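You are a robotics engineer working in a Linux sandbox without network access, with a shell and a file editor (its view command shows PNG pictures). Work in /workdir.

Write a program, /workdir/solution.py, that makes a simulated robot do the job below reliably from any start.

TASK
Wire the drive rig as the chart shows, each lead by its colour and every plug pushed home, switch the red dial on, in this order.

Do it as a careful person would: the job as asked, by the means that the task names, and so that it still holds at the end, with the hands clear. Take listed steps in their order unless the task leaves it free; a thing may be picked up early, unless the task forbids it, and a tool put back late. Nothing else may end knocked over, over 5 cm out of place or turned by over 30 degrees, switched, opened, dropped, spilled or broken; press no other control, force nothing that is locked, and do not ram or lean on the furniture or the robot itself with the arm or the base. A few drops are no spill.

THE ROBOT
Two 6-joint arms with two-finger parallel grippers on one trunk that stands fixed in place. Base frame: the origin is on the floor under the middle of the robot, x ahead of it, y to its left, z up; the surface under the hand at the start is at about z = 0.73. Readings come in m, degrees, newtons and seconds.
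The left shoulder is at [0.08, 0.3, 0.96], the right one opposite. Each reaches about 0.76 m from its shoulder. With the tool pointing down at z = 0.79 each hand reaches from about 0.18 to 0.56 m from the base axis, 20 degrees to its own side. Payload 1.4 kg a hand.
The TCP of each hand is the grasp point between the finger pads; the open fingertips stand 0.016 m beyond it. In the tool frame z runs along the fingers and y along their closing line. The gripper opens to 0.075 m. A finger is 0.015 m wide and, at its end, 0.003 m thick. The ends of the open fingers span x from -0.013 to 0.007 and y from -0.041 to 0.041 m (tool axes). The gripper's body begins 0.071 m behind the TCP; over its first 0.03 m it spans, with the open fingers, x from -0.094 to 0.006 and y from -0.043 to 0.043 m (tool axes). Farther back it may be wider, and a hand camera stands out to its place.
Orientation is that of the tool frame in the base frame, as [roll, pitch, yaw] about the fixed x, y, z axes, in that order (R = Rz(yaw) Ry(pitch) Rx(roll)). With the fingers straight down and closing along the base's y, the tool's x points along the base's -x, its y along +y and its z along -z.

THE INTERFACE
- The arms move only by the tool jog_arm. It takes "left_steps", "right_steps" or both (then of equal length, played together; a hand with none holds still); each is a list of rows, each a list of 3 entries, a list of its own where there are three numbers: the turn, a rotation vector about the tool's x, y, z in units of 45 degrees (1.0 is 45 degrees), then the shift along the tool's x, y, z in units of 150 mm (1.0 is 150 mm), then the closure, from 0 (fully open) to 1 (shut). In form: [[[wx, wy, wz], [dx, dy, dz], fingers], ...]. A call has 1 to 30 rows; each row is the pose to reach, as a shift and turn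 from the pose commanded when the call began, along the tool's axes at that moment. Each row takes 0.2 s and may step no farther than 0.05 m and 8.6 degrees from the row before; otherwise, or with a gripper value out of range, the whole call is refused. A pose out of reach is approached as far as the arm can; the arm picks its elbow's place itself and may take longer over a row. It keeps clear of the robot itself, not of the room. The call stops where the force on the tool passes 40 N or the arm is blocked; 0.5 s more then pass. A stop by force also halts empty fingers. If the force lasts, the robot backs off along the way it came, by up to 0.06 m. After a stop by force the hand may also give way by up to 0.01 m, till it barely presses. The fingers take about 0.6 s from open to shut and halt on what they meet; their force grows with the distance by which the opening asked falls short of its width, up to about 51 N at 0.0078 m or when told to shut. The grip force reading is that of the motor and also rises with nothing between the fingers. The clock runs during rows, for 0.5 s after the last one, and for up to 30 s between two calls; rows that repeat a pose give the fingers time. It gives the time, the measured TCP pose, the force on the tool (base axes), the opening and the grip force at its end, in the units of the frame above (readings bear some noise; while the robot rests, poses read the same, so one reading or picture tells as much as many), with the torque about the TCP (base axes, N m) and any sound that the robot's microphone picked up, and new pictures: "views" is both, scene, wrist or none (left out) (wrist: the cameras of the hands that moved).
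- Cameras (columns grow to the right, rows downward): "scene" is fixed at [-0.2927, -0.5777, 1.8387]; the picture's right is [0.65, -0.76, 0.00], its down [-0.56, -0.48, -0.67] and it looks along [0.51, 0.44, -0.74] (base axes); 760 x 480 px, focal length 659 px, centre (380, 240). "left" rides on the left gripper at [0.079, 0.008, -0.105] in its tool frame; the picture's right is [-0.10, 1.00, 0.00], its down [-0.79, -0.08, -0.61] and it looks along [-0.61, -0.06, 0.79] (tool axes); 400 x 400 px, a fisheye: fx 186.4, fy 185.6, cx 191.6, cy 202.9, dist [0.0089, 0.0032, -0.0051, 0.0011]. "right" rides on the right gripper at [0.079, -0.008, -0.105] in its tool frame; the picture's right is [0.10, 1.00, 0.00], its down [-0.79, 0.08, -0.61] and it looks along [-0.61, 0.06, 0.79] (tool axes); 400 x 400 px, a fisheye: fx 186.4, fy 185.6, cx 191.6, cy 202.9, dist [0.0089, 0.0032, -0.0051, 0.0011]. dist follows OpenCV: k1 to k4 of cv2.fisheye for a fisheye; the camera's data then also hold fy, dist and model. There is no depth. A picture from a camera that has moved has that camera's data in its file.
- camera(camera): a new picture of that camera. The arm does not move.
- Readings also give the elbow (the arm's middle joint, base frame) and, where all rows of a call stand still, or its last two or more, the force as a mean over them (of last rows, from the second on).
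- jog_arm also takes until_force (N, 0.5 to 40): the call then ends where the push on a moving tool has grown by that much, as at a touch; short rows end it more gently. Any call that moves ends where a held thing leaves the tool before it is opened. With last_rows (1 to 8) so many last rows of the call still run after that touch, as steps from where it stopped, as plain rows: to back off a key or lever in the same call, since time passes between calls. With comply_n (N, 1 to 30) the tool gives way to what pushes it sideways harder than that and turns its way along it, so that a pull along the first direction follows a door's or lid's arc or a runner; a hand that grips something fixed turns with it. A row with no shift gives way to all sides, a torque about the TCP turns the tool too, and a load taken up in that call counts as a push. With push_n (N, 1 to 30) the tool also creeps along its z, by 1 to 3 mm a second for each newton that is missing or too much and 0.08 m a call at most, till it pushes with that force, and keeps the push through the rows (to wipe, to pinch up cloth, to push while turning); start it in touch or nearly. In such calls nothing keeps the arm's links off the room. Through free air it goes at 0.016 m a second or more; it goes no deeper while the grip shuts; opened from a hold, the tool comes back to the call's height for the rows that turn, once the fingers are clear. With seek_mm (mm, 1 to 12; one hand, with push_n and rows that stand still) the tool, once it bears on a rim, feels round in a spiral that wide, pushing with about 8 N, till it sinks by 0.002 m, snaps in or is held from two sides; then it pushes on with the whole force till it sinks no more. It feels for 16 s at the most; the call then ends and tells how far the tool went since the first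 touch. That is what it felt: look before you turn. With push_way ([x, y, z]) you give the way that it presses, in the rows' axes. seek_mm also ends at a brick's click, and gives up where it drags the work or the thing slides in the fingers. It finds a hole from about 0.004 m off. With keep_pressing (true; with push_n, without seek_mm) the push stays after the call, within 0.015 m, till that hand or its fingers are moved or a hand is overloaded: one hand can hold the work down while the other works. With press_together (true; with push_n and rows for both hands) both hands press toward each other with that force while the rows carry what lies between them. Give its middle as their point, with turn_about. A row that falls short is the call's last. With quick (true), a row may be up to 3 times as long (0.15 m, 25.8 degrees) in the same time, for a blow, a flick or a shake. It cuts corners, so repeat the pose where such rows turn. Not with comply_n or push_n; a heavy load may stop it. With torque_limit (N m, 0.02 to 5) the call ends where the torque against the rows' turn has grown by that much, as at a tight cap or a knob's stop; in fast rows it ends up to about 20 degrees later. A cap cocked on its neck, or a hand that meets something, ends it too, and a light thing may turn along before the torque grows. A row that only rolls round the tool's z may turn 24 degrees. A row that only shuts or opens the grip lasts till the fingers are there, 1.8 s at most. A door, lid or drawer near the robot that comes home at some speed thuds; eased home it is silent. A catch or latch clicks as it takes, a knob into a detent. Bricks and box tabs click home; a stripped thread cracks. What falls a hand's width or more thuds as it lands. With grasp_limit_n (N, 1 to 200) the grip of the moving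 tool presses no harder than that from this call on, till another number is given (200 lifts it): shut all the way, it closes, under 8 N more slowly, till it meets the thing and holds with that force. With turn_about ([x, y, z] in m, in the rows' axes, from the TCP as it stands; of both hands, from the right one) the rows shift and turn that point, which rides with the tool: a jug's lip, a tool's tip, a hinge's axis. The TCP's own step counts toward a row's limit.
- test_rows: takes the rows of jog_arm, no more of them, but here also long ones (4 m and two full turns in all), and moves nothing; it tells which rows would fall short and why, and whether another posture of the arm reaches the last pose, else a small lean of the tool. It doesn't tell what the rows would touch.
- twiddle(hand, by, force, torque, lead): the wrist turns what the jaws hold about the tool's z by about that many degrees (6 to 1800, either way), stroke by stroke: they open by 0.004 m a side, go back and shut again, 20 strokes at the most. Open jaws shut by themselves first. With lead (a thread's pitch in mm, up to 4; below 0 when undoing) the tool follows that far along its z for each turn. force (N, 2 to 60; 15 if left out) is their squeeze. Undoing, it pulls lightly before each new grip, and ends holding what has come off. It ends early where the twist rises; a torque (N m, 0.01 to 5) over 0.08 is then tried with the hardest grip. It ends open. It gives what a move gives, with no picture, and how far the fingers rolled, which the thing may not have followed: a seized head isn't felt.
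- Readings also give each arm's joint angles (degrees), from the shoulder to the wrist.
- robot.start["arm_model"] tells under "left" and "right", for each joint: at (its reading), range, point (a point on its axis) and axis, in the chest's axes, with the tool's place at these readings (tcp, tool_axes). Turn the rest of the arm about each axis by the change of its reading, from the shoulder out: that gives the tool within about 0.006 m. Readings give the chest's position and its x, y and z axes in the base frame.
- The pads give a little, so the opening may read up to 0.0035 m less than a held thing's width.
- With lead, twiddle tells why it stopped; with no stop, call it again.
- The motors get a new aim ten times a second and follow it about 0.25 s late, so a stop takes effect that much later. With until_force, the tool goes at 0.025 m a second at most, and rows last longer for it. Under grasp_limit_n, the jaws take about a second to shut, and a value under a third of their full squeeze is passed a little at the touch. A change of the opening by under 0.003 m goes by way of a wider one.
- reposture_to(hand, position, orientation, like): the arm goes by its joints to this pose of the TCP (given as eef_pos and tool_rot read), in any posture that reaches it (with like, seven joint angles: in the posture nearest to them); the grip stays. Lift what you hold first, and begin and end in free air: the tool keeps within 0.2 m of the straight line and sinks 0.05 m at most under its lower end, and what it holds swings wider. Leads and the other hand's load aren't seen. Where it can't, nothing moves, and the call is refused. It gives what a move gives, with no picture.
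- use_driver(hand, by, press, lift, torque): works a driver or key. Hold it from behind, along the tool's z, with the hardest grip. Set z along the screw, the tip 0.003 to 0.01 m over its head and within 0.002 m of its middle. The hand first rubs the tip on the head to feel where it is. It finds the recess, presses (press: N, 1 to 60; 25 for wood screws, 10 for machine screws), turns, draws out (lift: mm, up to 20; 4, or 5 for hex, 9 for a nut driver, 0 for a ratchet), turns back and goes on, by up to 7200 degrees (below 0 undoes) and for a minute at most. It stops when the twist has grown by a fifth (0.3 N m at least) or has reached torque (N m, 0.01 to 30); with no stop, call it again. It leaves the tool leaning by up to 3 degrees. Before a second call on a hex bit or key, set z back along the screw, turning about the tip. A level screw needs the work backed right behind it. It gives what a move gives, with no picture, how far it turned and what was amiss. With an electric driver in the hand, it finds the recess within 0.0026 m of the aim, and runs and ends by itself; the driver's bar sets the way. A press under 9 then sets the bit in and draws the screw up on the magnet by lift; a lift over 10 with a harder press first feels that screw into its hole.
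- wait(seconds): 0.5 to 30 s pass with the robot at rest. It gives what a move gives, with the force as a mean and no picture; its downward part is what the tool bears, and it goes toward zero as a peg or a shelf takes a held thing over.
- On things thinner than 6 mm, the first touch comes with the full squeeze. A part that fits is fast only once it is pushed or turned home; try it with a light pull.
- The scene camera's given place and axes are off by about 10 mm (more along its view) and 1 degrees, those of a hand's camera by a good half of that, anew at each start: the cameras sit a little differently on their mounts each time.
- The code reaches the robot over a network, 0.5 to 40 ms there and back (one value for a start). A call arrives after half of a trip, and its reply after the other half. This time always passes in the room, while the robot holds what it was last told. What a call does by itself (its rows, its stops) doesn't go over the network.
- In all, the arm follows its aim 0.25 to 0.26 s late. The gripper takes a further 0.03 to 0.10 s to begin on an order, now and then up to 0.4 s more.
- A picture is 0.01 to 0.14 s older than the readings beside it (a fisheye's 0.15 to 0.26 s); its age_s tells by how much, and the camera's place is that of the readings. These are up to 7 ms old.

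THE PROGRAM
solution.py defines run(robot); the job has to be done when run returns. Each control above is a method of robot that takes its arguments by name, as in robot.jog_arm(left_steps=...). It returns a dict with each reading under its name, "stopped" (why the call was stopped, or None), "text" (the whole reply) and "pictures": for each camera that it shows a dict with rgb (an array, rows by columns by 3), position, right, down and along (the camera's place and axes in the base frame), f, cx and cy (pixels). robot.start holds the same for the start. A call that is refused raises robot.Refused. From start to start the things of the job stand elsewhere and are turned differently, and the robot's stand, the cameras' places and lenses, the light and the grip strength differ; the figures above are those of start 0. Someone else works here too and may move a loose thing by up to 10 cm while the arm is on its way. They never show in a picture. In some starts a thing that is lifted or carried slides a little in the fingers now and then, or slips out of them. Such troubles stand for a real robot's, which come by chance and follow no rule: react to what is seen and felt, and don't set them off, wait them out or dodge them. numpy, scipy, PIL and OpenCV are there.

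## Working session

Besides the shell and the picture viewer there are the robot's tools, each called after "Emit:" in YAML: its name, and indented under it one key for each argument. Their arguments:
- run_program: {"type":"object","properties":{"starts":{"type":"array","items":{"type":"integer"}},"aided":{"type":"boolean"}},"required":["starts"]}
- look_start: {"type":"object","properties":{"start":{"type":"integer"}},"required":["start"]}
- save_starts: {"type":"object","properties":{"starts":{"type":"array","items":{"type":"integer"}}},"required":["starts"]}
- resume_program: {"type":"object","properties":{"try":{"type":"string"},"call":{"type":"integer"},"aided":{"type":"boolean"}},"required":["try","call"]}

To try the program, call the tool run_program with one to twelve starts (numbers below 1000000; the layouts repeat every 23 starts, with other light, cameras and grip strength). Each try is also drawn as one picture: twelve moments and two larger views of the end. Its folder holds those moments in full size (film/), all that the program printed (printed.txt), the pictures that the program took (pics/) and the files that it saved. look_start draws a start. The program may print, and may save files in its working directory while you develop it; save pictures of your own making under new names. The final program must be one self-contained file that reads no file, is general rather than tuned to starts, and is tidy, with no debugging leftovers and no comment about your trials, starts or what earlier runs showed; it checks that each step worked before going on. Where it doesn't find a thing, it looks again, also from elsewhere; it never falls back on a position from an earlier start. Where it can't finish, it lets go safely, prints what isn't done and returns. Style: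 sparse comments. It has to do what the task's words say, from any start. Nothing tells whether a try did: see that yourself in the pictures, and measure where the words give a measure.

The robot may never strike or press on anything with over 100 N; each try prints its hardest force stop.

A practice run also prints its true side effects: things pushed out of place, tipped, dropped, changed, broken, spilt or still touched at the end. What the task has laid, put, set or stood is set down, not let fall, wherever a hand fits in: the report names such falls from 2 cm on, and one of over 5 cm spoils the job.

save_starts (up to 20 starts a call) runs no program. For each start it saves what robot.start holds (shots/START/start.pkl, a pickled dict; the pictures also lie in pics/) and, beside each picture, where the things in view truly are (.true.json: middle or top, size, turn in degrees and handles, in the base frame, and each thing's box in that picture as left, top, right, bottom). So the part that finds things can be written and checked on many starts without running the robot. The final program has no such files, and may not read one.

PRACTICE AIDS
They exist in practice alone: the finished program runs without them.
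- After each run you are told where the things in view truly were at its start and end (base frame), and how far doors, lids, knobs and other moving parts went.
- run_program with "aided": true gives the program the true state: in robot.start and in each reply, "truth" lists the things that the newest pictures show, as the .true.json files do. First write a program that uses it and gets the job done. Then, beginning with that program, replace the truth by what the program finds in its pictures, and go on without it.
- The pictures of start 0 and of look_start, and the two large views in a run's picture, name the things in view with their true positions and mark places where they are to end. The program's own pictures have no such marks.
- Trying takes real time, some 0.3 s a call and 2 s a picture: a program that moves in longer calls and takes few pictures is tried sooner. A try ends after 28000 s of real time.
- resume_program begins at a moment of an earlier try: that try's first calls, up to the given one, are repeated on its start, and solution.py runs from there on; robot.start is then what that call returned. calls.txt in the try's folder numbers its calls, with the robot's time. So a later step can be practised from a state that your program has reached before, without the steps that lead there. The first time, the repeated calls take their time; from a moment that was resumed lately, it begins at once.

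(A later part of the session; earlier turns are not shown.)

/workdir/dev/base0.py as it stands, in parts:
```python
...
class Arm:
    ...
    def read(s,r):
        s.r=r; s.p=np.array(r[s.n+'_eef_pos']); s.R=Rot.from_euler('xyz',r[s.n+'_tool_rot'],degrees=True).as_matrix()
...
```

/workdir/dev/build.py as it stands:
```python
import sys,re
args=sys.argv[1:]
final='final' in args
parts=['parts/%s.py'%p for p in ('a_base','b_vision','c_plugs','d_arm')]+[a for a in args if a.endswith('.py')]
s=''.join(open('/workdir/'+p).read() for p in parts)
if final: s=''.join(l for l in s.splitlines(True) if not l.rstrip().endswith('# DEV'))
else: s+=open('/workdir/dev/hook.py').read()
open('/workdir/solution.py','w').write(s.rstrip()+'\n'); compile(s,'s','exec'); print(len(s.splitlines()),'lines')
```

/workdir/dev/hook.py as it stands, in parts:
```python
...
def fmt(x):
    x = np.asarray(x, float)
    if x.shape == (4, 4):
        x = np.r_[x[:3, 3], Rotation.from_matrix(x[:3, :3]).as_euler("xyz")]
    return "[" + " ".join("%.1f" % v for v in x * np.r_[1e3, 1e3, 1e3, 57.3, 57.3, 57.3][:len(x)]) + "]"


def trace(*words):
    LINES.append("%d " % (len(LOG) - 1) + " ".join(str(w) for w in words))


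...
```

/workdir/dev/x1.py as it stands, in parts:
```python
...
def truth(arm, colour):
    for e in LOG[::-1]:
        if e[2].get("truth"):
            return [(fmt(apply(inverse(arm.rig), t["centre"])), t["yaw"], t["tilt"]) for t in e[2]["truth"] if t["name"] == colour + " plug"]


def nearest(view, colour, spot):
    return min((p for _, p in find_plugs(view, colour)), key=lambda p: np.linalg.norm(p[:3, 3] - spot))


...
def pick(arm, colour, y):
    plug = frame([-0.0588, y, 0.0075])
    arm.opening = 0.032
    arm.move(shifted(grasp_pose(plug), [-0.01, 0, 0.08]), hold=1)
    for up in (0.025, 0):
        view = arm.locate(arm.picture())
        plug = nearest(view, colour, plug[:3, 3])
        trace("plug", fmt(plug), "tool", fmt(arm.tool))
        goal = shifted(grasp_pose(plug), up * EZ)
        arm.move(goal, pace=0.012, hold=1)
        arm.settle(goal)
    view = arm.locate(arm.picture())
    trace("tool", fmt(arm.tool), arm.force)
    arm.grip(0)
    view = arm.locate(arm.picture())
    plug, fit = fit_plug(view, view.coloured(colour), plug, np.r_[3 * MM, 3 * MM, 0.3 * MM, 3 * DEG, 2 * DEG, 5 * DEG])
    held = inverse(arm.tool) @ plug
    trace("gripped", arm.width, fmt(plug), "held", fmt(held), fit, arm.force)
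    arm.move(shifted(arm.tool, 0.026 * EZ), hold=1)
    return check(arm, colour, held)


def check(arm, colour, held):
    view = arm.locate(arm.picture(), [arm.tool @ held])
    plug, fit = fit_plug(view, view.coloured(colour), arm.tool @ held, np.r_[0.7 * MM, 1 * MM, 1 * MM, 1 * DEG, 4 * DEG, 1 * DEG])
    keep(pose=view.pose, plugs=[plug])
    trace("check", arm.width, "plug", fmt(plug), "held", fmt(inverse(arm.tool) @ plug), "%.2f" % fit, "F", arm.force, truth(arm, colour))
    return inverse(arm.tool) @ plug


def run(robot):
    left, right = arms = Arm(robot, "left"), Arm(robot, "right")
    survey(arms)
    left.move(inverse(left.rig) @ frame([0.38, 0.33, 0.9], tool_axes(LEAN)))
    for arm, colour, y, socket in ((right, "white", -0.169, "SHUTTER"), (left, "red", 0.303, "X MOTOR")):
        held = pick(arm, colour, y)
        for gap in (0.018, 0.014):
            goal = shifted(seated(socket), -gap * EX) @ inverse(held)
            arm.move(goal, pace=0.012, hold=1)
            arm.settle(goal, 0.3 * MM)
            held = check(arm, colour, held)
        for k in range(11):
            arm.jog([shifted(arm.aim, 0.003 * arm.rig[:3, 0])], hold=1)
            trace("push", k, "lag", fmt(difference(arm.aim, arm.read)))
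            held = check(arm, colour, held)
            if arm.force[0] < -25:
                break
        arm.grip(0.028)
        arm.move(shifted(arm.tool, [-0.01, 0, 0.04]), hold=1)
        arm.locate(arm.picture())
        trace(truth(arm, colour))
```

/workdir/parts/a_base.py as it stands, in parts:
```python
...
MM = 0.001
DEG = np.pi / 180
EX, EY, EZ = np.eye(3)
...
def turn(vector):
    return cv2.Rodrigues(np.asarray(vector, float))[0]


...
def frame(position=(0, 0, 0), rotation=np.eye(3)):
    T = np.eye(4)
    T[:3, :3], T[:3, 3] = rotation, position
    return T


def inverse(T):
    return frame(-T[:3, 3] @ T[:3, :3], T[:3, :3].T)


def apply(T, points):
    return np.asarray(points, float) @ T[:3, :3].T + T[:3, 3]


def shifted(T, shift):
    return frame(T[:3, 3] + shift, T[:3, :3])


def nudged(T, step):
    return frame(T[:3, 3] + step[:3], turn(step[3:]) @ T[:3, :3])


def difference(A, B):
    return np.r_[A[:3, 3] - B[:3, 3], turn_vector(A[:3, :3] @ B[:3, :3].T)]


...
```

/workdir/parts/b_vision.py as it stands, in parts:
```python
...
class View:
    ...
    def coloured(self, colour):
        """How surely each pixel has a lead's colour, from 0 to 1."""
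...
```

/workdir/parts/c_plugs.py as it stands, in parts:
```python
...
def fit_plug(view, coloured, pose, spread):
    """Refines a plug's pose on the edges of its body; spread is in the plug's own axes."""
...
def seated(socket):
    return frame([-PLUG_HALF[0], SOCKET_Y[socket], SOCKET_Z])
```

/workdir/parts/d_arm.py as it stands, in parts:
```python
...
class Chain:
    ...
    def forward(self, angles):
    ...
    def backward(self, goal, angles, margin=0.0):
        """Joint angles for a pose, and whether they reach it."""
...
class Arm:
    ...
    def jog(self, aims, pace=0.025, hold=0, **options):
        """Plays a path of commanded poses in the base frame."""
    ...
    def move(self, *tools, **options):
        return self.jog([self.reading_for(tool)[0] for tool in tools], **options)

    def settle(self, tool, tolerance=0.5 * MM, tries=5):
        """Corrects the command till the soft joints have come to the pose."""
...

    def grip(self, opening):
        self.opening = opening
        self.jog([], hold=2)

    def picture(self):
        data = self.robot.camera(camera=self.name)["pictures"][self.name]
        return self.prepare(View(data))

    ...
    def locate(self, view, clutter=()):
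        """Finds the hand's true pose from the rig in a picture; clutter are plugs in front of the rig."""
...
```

View /workdir/v/a.png

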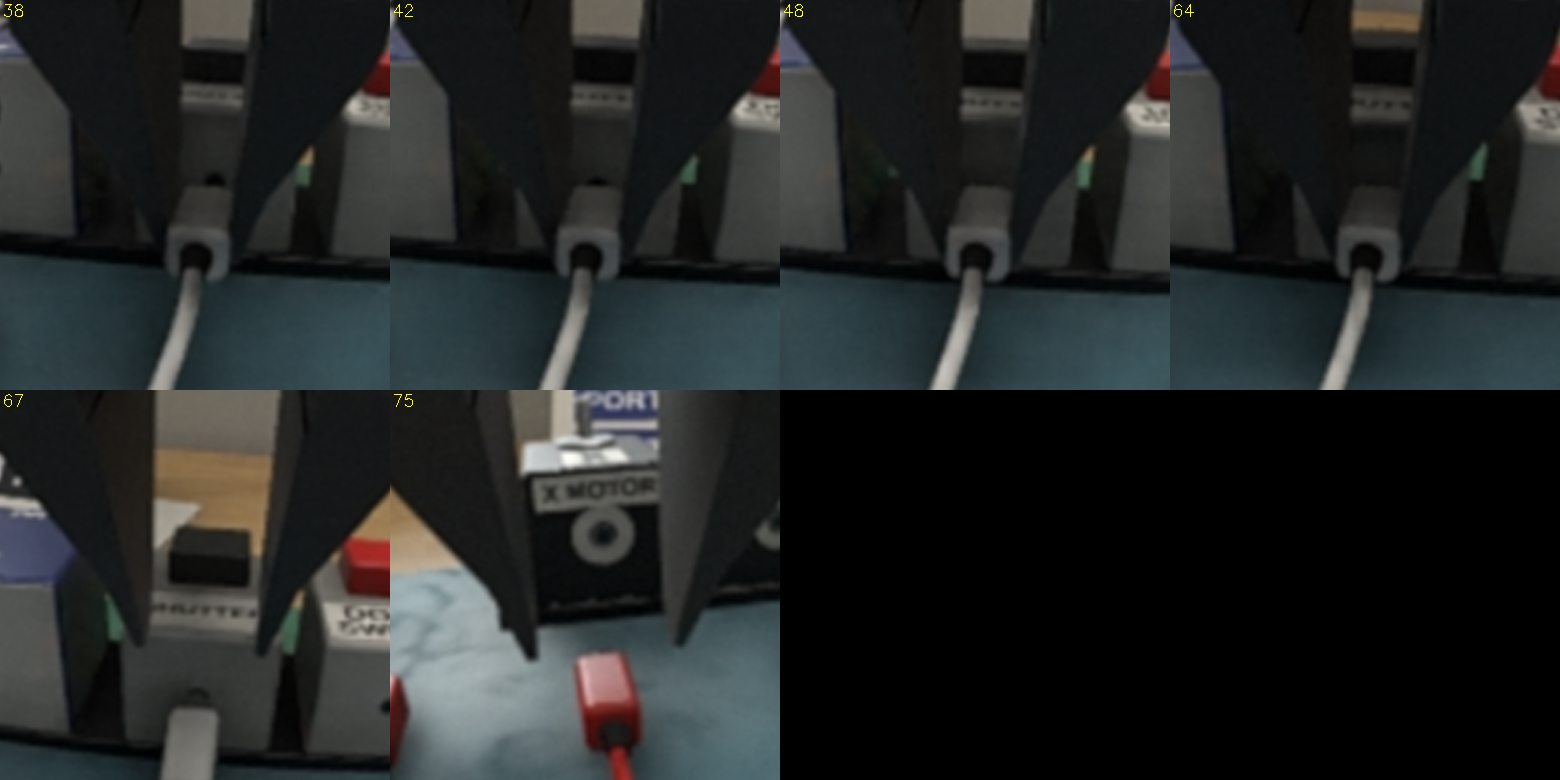

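```bash
cd /workdir && python - <<'EOF'
p='parts/d_arm.py'; s=open(p).read()
s=s.replace('''    def grip(self, opening):''','''    def loaded(self, aim, force, point):
        """The command under which the soft joints stay at aim while they press with force at point."""
        angles = self.chain.backward(aim, self.angles)[0]
        tool, jacobian, _ = self.chain.forward(angles)
        wrench = np.array([force, np.cross(point - self.tool[:3, 3], force)]) @ self.rig[:3, :3].T
        bent = self.chain.forward(angles + jacobian.T @ wrench.ravel() / self.STIFFNESS)[0]
        return nudged(aim, difference(bent, tool))

    def grip(self, opening):''')
s=s.replace('''    PLAY =''','''    STIFFNESS = np.array([80, 80, 80, 10, 10, 10])
    PLAY =''')
open(p,'w').write(s)
p='dev/x1.py'; s=open(p).read()
s=s.replace("plug = nearest(view, colour, plug[:3, 3])","plug = fit_plug(view, view.coloured(colour), plug, np.r_[3 * MM, 3 * MM, 0.3 * MM, 1 * DEG, 1 * DEG, 2 * DEG])[0]")
s=s[:s.index("    for arm, colour, y, socket in")]+'''    for arm, colour, y, socket, how in ((right, "white", -0.169, "SHUTTER", "own"), (right, "blue", -0.303, "LAMP", "push"), (left, "red", 0.303, "X MOTOR", "seek")):
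        held = pick(arm, colour, y)
        for gap in (0.018, 0.013):
            goal = shifted(seated(socket), -gap * EX) @ inverse(held)
            arm.move(goal, pace=0.012, hold=1)
            arm.settle(goal, 0.4 * MM)
            held = check(arm, colour, held)
        base = shifted(arm.aim, 0.008 * arm.rig[:3, 0])
        arm.jog([base], pace=0.002, hold=1)
        check(arm, colour, held)
        for force in {"own": range(2, 21, 2), "push": (4, 8, 12, 16), "seek": (16,)}[how]:
            way = (arm.aim[:3, :3].T @ arm.rig[:3, 0]).tolist()
            if how == "own":
                arm.jog([arm.loaded(base, force * EX, seated(socket)[:3, 3])], pace=0.004, hold=2)
            elif how == "push":
                arm.jog([], hold=15, push_n=force, push_way=way, keep_pressing=True)
            else:
                arm.jog([], hold=5, push_n=force, push_way=way, seek_mm=3)
            trace("push", force, "lag", fmt(difference(arm.aim, arm.read)), "moved", fmt(difference(arm.read, base)))
            check(arm, colour, held)
        if how == "own":
            arm.jog([arm.read], pace=0.008, hold=1)
        else:
            arm.jog([], hold=3)
        check(arm, colour, held)
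        arm.grip(0.028)
        trace("released", fmt(difference(arm.read, base)), arm.force)
        arm.aim = arm.read
        arm.move(shifted(arm.tool, [-0.01, 0, 0.04]), hold=1)
        arm.locate(arm.picture())
        trace(truth(arm, colour))
        arm.move(shifted(arm.tool, [-0.04, 0, 0.04]))
'''
s=s.replace('''return [(fmt(apply(inverse(arm.rig), t["centre"])), t["yaw"], t["tilt"]) for t in e[2]["truth"] if t["name"] == colour + " plug"]''','''return [(fmt(apply(inverse(TRUE_RIG), t["centre"])), t["yaw"], t["tilt"]) for t in e[2]["truth"] if t["name"] == colour + " plug" and t["centre"][2] > 0.748]''')
s=s.replace('"held", fmt(inverse(arm.tool) @ plug), "%.2f" % fit','"%.2f" % fit')
s+='''
TRUE_RIG = frame([0.4128, -0.007, 0.738], turn(1.4 * DEG * EZ)) @ frame([0.0585, 0, 0])
'''
open(p,'w').write(s)
EOF
python dev/build.py dev/x1.py
```

```text
843 lines
```

Emit:
run_program:
  starts: [0]
  aided: true

```text
start 0: the program ran to its end; ended at 161 s after 151 calls; force stops 0; side effects: none; picture: runs/010_start0/film.png
truly, at the start (base frame, m): green lead middle [0.303, 0.057, 0.741]; green plug middle [0.41, 0.092, 0.745], turned 91.0 degrees; green plug middle [0.412, 0.028, 0.745], turned 91.0 degrees; red lead middle [0.296, 0.325, 0.741]; red plug middle [0.404, 0.36, 0.745], turned 91.0 degrees; red plug middle [0.405, 0.296, 0.745], turned 91.0 degrees; white lead middle [0.31, -0.21, 0.741]; white plug middle [0.417, -0.176, 0.745], turned 91.0 degrees; white plug middle [0.419, -0.24, 0.745], turned 91.0 degrees; blue lead middle [0.313, -0.345, 0.741]; blue plug middle [0.42, -0.31, 0.745], turned 91.0 degrees; blue plug middle [0.422, -0.374, 0.745], turned 91.0 degrees; yellow lead middle [0.3, 0.191, 0.741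]; yellow plug middle [0.407, 0.226, 0.745], turned 91.0 degrees; yellow plug middle [0.409, 0.162, 0.745], turned 91.0 degrees; orange lead middle [0.306, -0.076, 0.741]
truly, at the end (base frame, m): green lead middle [0.303, 0.058, 0.741]; green plug middle [0.411, 0.092, 0.745], turned 91.0 degrees; green plug middle [0.412, 0.028, 0.745], turned 92.0 degrees; red lead middle [0.319, 0.312, 0.745]; red plug middle [0.404, 0.36, 0.745], turned 91.0 degrees; red plug middle [0.446, 0.289, 0.769], turned 91.0 degrees; white lead middle [0.336, -0.2, 0.748]; white plug middle [0.464, -0.171, 0.771], turned 91.0 degrees; white plug middle [0.42, -0.24, 0.745], turned 93.0 degrees; blue lead middle [0.336, -0.331, 0.746]; blue plug middle [0.463, -0.301, 0.77], turned 92.0 degrees; blue plug middle [0.423, -0.374, 0.745], turned 92.0 degrees; yellow lead middle [0.3, 0.191, 0.741]; yellow plug middle [0.407, 0.226, 0.745], turned 91.0 degrees; yellow plug middle [0.409, 0.162, 0.745], turned 92.0 degrees; orange lead middle [0.306, -0.077, 0.741]
calls 152 real 227 cpu 5
```

```bash
cd /workdir && grep -v "settle\|locate" runs/010_start0/trace.txt
```

```text
4 mount [-4.1 1.1 7.5 -0.5 -0.4 0.4]
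10 mount [1.1 -0.8 -1.5 -0.5 0.1 0.2]
12 rig [483.3 4.5 738.0 0.0 0.0 0.7]
15 plug [-58.5 -169.0 7.5 -0.5 -0.0 -0.5] tool [-76.3 -166.3 100.4 180.0 26.4 180.0]
20 plug [-58.1 -168.8 7.7 -1.2 -0.3 -1.9] tool [-67.8 -169.8 43.0 -180.0 26.7 179.4]
23 tool [-67.1 -169.7 18.8 180.0 27.1 178.0] [ 0.7 -1.   0.7]
25 gripped 0.0141 [-57.8 -170.6 7.7 -0.7 -1.4 -1.8] held [-3.2 -0.2 14.1 179.6 -25.8 179.8] 0.5864034016927083 [-1.1 -0.3  0.4]
27 check 0.0141 plug [-61.2 -171.0 29.3 -0.9 -1.0 -1.5] 0.75 F [-1.3 -0.9 -1.7] [('[-61.5 -171.0 29.0]', 89.0, 90)]
34 check 0.0141 plug [-31.2 -163.5 34.2 0.1 -0.5 0.4] 0.83 F [-0.5 -0.2  1.1] [('[-31.3 -163.7 34.0]', 91.0, 89)]
37 check 0.0141 plug [-26.8 -164.4 33.7 0.3 0.3 0.5] 0.81 F [-0.9  0.3  0. ] [('[-27.3 -164.8 34.0]', 91.0, 88)]
39 check 0.0141 plug [-22.2 -164.3 34.6 0.3 1.6 1.0] 0.66 F [-0.5  0.9 -0.5] [('[-22.3 -164.9 35.0]', 91.0, 87)]
40 push 2 lag [17.8 1.9 6.1 0.6 -3.9 -0.5] moved [-2.2 0.3 2.1 0.1 0.4 0.0]
41 check 0.0141 plug [-20.6 -164.3 34.4 0.5 0.6 0.8] 0.49 F [-3.1 -0.8  2.2] [('[-20.3 -165.0 35.0]', 90.0, 88)]
42 push 4 lag [31.6 4.1 14.7 1.3 -7.1 -1.0] moved [-0.8 -0.0 2.5 -0.0 0.2 -0.0]
43 check 0.0141 plug [-20.0 -164.1 34.5 0.4 0.5 0.4] 0.66 F [-6.4 -0.6  1.2] [('[-20.3 -165.0 35.0]', 90.0, 88)]
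44 push 6 lag [44.7 6.2 24.4 1.9 -10.1 -1.5] moved [1.0 -0.4 2.7 0.1 -0.3 -0.1]
45 check 0.0141 plug [-18.7 -164.3 34.1 0.5 0.2 0.7] 0.54 F [-5.7  0.3  2. ] [('[-18.3 -165.0 34.0]', 90.0, 88)]
46 push 8 lag [58.0 7.8 34.7 2.6 -13.3 -2.0] moved [2.0 -0.5 3.0 -0.0 -0.5 -0.1]
47 check 0.0141 plug [-18.3 -164.4 34.1 0.5 0.1 0.7] 0.60 F [-9.7 -0.1  0.4] [('[-18.3 -165.0 34.0]', 91.0, 88)]
48 push 10 lag [70.8 9.3 45.8 3.3 -16.6 -2.5] moved [3.1 -0.8 3.4 -0.0 -0.7 -0.2]
49 check 0.0141 plug [-17.7 -164.3 34.1 0.4 0.2 0.8] 0.61 F [-11.3  -0.7  -0.9] [('[-17.3 -164.1 34.0]', 90.0, 88)]
50 REPLY stopped in row 7 (right hand): the arm was blocked; the commanded pose is now the measured one | heard: snap / stops so far: 1 / stopped in row 7 (right hand): the arm was blocked; the commanded pose is now the measured one
50 push 12 lag [0.0 0.0 0.0 0.0 0.0 0.0] moved [4.0 0.6 1.6 0.2 -0.6 -0.0]
51 check 0.0141 plug [-13.5 -164.2 33.8 0.3 -0.2 0.5] 0.53 F [ 1.4  1.  -3.4] [('[-13.3 -164.2 34.0]', 90.0, 89)]
52 REPLY stopped in row 30 (right hand): the arm was blocked; the commanded pose is now the measured one | stops so far: 2 / stopped in row 30 (right hand): the arm was blocked; the commanded pose is now the measured one
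52 push 14 lag [0.0 0.0 0.0 0.0 0.0 0.0] moved [4.3 0.2 1.6 0.3 -1.2 -0.0]
53 check 0.0141 plug [-13.4 -164.4 33.6 0.6 -0.6 0.7] 0.49 F [ 0.5  1.1 -3.5] [('[-13.3 -164.2 34.0]', 91.0, 89)]
54 REPLY None | stops so far: 2
55 REPLY stopped in row 7 (right hand): the arm was blocked; the commanded pose is now the measured one | stops so far: 3 / stopped in row 7 (right hand): the arm was blocked; the commanded pose is now the measured one
55 push 16 lag [0.0 0.0 0.0 0.0 0.0 0.0] moved [4.8 0.4 1.3 0.3 -1.4 0.0]
56 check 0.0141 plug [-13.4 -164.4 33.6 0.4 -0.6 0.7] 0.50 F [-0.1  0.9 -1.9] [('[-12.3 -165.2 34.0]', 91.0, 90)]
57 REPLY stopped in row 30 (right hand): the arm was blocked; the commanded pose is now the measured one | stops so far: 4 / stopped in row 30 (right hand): the arm was blocked; the commanded pose is now the measured one
57 push 18 lag [0.0 0.0 0.0 0.0 0.0 0.0] moved [4.7 0.4 1.2 0.9 -1.9 -0.2]
58 check 0.0141 plug [-13.5 -164.2 33.4 1.0 -1.1 0.1] 0.56 F [ 0.   0.9 -3.3] [('[-12.3 -164.2 34.0]', 90.0, 90)]
59 REPLY stopped in row 30 (right hand): the arm was blocked; the commanded pose is now the measured one | stops so far: 5 / stopped in row 30 (right hand): the arm was blocked; the commanded pose is now the measured one
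59 push 20 lag [0.0 0.0 0.0 0.0 0.0 0.0] moved [4.6 0.4 1.1 1.3 -2.5 -0.3]
60 check 0.0141 plug [-13.6 -164.3 33.3 1.3 -1.7 0.0] 0.52 F [ 0.3  0.7 -3.1] [('[-12.3 -164.2 34.0]', 90.0, 91)]
61 REPLY None | stops so far: 5
62 check 0.0141 plug [-13.6 -164.3 33.3 1.4 -1.9 0.3] 0.48 F [ 0.5  1.5 -2.1] [('[-12.3 -164.2 34.0]', 90.0, 91)]
63 REPLY None | stops so far: 5
63 released [5.1 -0.1 1.3 1.2 -2.5 -0.4] [-0.8  1.  -0.9]
64 REPLY None | stops so far: 5
65 [('[-12.3 -164.2 34.0]', 90.0, 91)]
66 REPLY None | stops so far: 5
67 REPLY None | stops so far: 5
68 plug [-59.4 -302.8 7.5 -0.3 -0.0 0.3] tool [-77.9 -301.4 101.2 -179.9 28.5 179.9]
69 REPLY None | stops so far: 5
70 REPLY None | stops so far: 5
71 REPLY None | stops so far: 5
72 REPLY None | stops so far: 5
73 REPLY None | stops so far: 5
74 plug [-59.1 -302.8 7.6 -0.8 0.0 -1.5] tool [-69.4 -303.6 43.9 -179.9 27.1 -179.9]
75 REPLY None | stops so far: 5
76 REPLY None | stops so far: 5
77 REPLY None | stops so far: 5
78 tool [-68.7 -303.8 19.0 -179.8 27.4 178.1] [-1.1 -1.3  0.3]
79 REPLY None | stops so far: 5
80 gripped 0.0141 [-60.2 -303.9 7.6 -2.3 0.1 -0.9] held [-2.1 0.1 14.0 178.4 -27.8 178.7] 0.4033078765869141 [ 0.9 -0.6 -0.5]
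81 REPLY None | stops so far: 5
82 check 0.0141 plug [-60.9 -303.9 34.0 -2.3 -0.2 -1.0] 0.41 F [-1.1  0.4 -1.9] [('[-58.7 -304.1 34.0]', 90.0, 91)]
83 REPLY None | stops so far: 5
84 REPLY None | stops so far: 5
85 REPLY None | stops so far: 5
86 REPLY None | stops so far: 5
87 REPLY None | stops so far: 5
88 REPLY None | stops so far: 5
89 check 0.0141 plug [-30.9 -295.3 33.9 -0.1 -0.1 0.2] 0.36 F [-0.1 -0.8  0.1] [('[-29.5 -294.8 34.0]', 91.0, 91)]
90 REPLY None | stops so far: 5
91 REPLY None | stops so far: 5
92 REPLY None | stops so far: 5
93 REPLY None | stops so far: 5
94 REPLY None | stops so far: 5
95 REPLY None | stops so far: 5
96 check 0.0141 plug [-24.9 -294.9 32.4 -0.2 0.9 0.2] 0.37 F [ 0.4 -1.5  0.1] [('[-23.5 -294.9 33.0]', 91.0, 91)]
97 REPLY None | stops so far: 5
98 check 0.0141 plug [-22.4 -294.7 33.1 -0.3 0.6 0.3] 0.35 F [-3.8 -0.5 -0.6] [('[-20.5 -295.0 34.0]', 91.0, 90)]
99 REPLY None | stops so far: 5
99 push 4 lag [0.3 2.2 -3.3 0.0 -2.9 0.2] moved [-0.3 -2.2 3.3 -0.0 2.9 -0.2]
100 check 0.0141 plug [-20.1 -294.5 34.1 -0.1 4.4 0.2] 0.38 F [-9.2  0.2  5.3] [('[-18.5 -295.1 35.0]', 90.0, 87)]
101 REPLY None | stops so far: 5
101 push 8 lag [-2.9 2.0 -3.8 -0.0 -6.3 0.2] moved [2.9 -2.0 3.8 0.0 6.3 -0.2]
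102 check 0.0141 plug [-18.6 -294.4 35.3 0.1 7.5 0.1] 0.40 F [-12.1  -0.7  10.4] [('[-17.5 -294.1 36.0]', 90.0, 84)]
103 REPLY None | stops so far: 5
103 push 12 lag [-5.3 1.6 -4.7 -0.1 -10.3 0.2] moved [5.3 -1.6 4.7 0.1 10.3 -0.2]
104 check 0.0141 plug [-18.0 -294.4 36.9 0.3 12.4 -0.1] 0.30 F [-13.5   0.1  13.1] [('[-16.5 -294.1 37.0]', 90.0, 80)]
105 REPLY None | stops so far: 5
105 push 16 lag [-8.3 1.1 -5.6 -0.2 -15.8 0.3] moved [8.3 -1.1 5.6 0.2 15.8 -0.3]
106 check 0.0141 plug [-17.3 -294.4 38.7 0.6 17.9 -0.0] 0.35 F [-16.1  -1.3  17. ] [('[-15.5 -294.1 39.0]', 90.0, 74)]
107 REPLY None | stops so far: 5
108 check 0.0141 plug [-17.3 -294.5 38.8 0.7 18.0 -0.0] 0.41 F [-15.2  -1.3  16.8] [('[-15.5 -294.1 39.0]', 90.0, 74)]
109 REPLY None | stops so far: 5
109 released [9.9 -6.4 5.8 -0.9 15.5 -0.6] [-15.7  -2.1  16.4]
110 REPLY None | stops so far: 5
111 [('[-16.5 -295.1 32.0]', 92.0, 94)]
112 REPLY None | stops so far: 5
113 REPLY None | stops so far: 5
114 plug [-58.9 302.9 7.5 -0.2 -0.2 -1.6] tool [-85.6 307.2 100.8 179.3 27.4 179.5]
115 REPLY None | stops so far: 5
116 REPLY None | stops so far: 5
117 REPLY None | stops so far: 5
118 REPLY None | stops so far: 5
119 plug [-59.7 303.5 7.4 -0.4 -0.1 -0.2] tool [-69.3 302.4 44.1 179.9 27.0 178.2]
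120 REPLY None | stops so far: 5
121 REPLY None | stops so far: 5
122 REPLY None | stops so far: 5
123 REPLY None | stops so far: 5
124 REPLY None | stops so far: 5
125 REPLY None | stops so far: 5
126 tool [-68.3 303.2 19.6 179.9 27.4 179.9] [ 0.1 -0.2  0.6]
127 REPLY None | stops so far: 5
128 gripped 0.0141 [-60.0 303.0 7.4 1.7 -0.2 -1.4] held [-2.5 -0.5 14.9 -179.2 -27.2 -178.4] 0.449687745836046 [-0.5 -0.1 -0.4]
129 REPLY None | stops so far: 5
130 check 0.0141 plug [-65.3 303.3 28.8 1.6 -0.8 -1.9] 0.45 F [-0.5  0.3 -0.4] [('[-63.9 303.2 29.0]', 92.0, 90)]
131 REPLY None | stops so far: 5
132 REPLY None | stops so far: 5
133 REPLY None | stops so far: 5
134 REPLY None | stops so far: 5
135 REPLY None | stops so far: 5
136 REPLY None | stops so far: 5
137 check 0.0141 plug [-31.1 295.7 33.2 0.3 -0.2 0.2] 0.35 F [-0.7 -0.5  0.3] [('[-29.1 295.4 33.0]', 94.0, 89)]
138 REPLY None | stops so far: 5
139 REPLY None | stops so far: 5
140 REPLY None | stops so far: 5
141 check 0.0141 plug [-26.1 294.4 33.3 0.2 0.0 0.0] 0.35 F [0.5 1.2 0.9] [('[-24.1 294.2 34.0]', 93.0, 89)]
142 REPLY None | stops so far: 5
143 check 0.0141 plug [-23.5 294.2 33.7 0.4 -2.8 -0.0] 0.42 F [-2.8 -0.1  2.1] [('[-21.1 294.2 34.0]', 93.0, 88)]
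144 REPLY stopped in row 5 (left hand): it sank and bears again, or is held from two sides; the commanded pose is now the measured one | the left tool went since the first touch: [0.0055, 0.0001, 0.0067] / stops so far: 5 / stopped in row 5 (left hand): it sank and bears again, or is held from two sides; the commanded pose is now the measured one
144 push 16 lag [0.0 0.0 0.0 0.0 0.0 0.0] moved [-1.0 2.6 11.0 0.9 16.5 -0.0]
145 check 0.0141 plug [-18.5 293.9 40.1 0.6 16.2 -0.8] 0.68 F [ 1.7 -0.9 -1.9] [('[-17.1 294.1 40.0]', 93.0, 73)]
146 REPLY None | stops so far: 5
147 check 0.0141 plug [-18.4 293.9 40.0 0.6 15.9 -0.8] 0.64 F [0.1 1.2 0.3] [('[-17.1 294.1 40.0]', 93.0, 73)]
148 REPLY None | stops so far: 5
148 released [-0.5 2.4 10.7 0.9 16.3 -0.0] [ 1.1 -0.8  0.4]
149 REPLY None | stops so far: 5
150 [('[-18.1 295.1 31.0]', 91.0, 96)]
151 REPLY None | stops so far: 5
```

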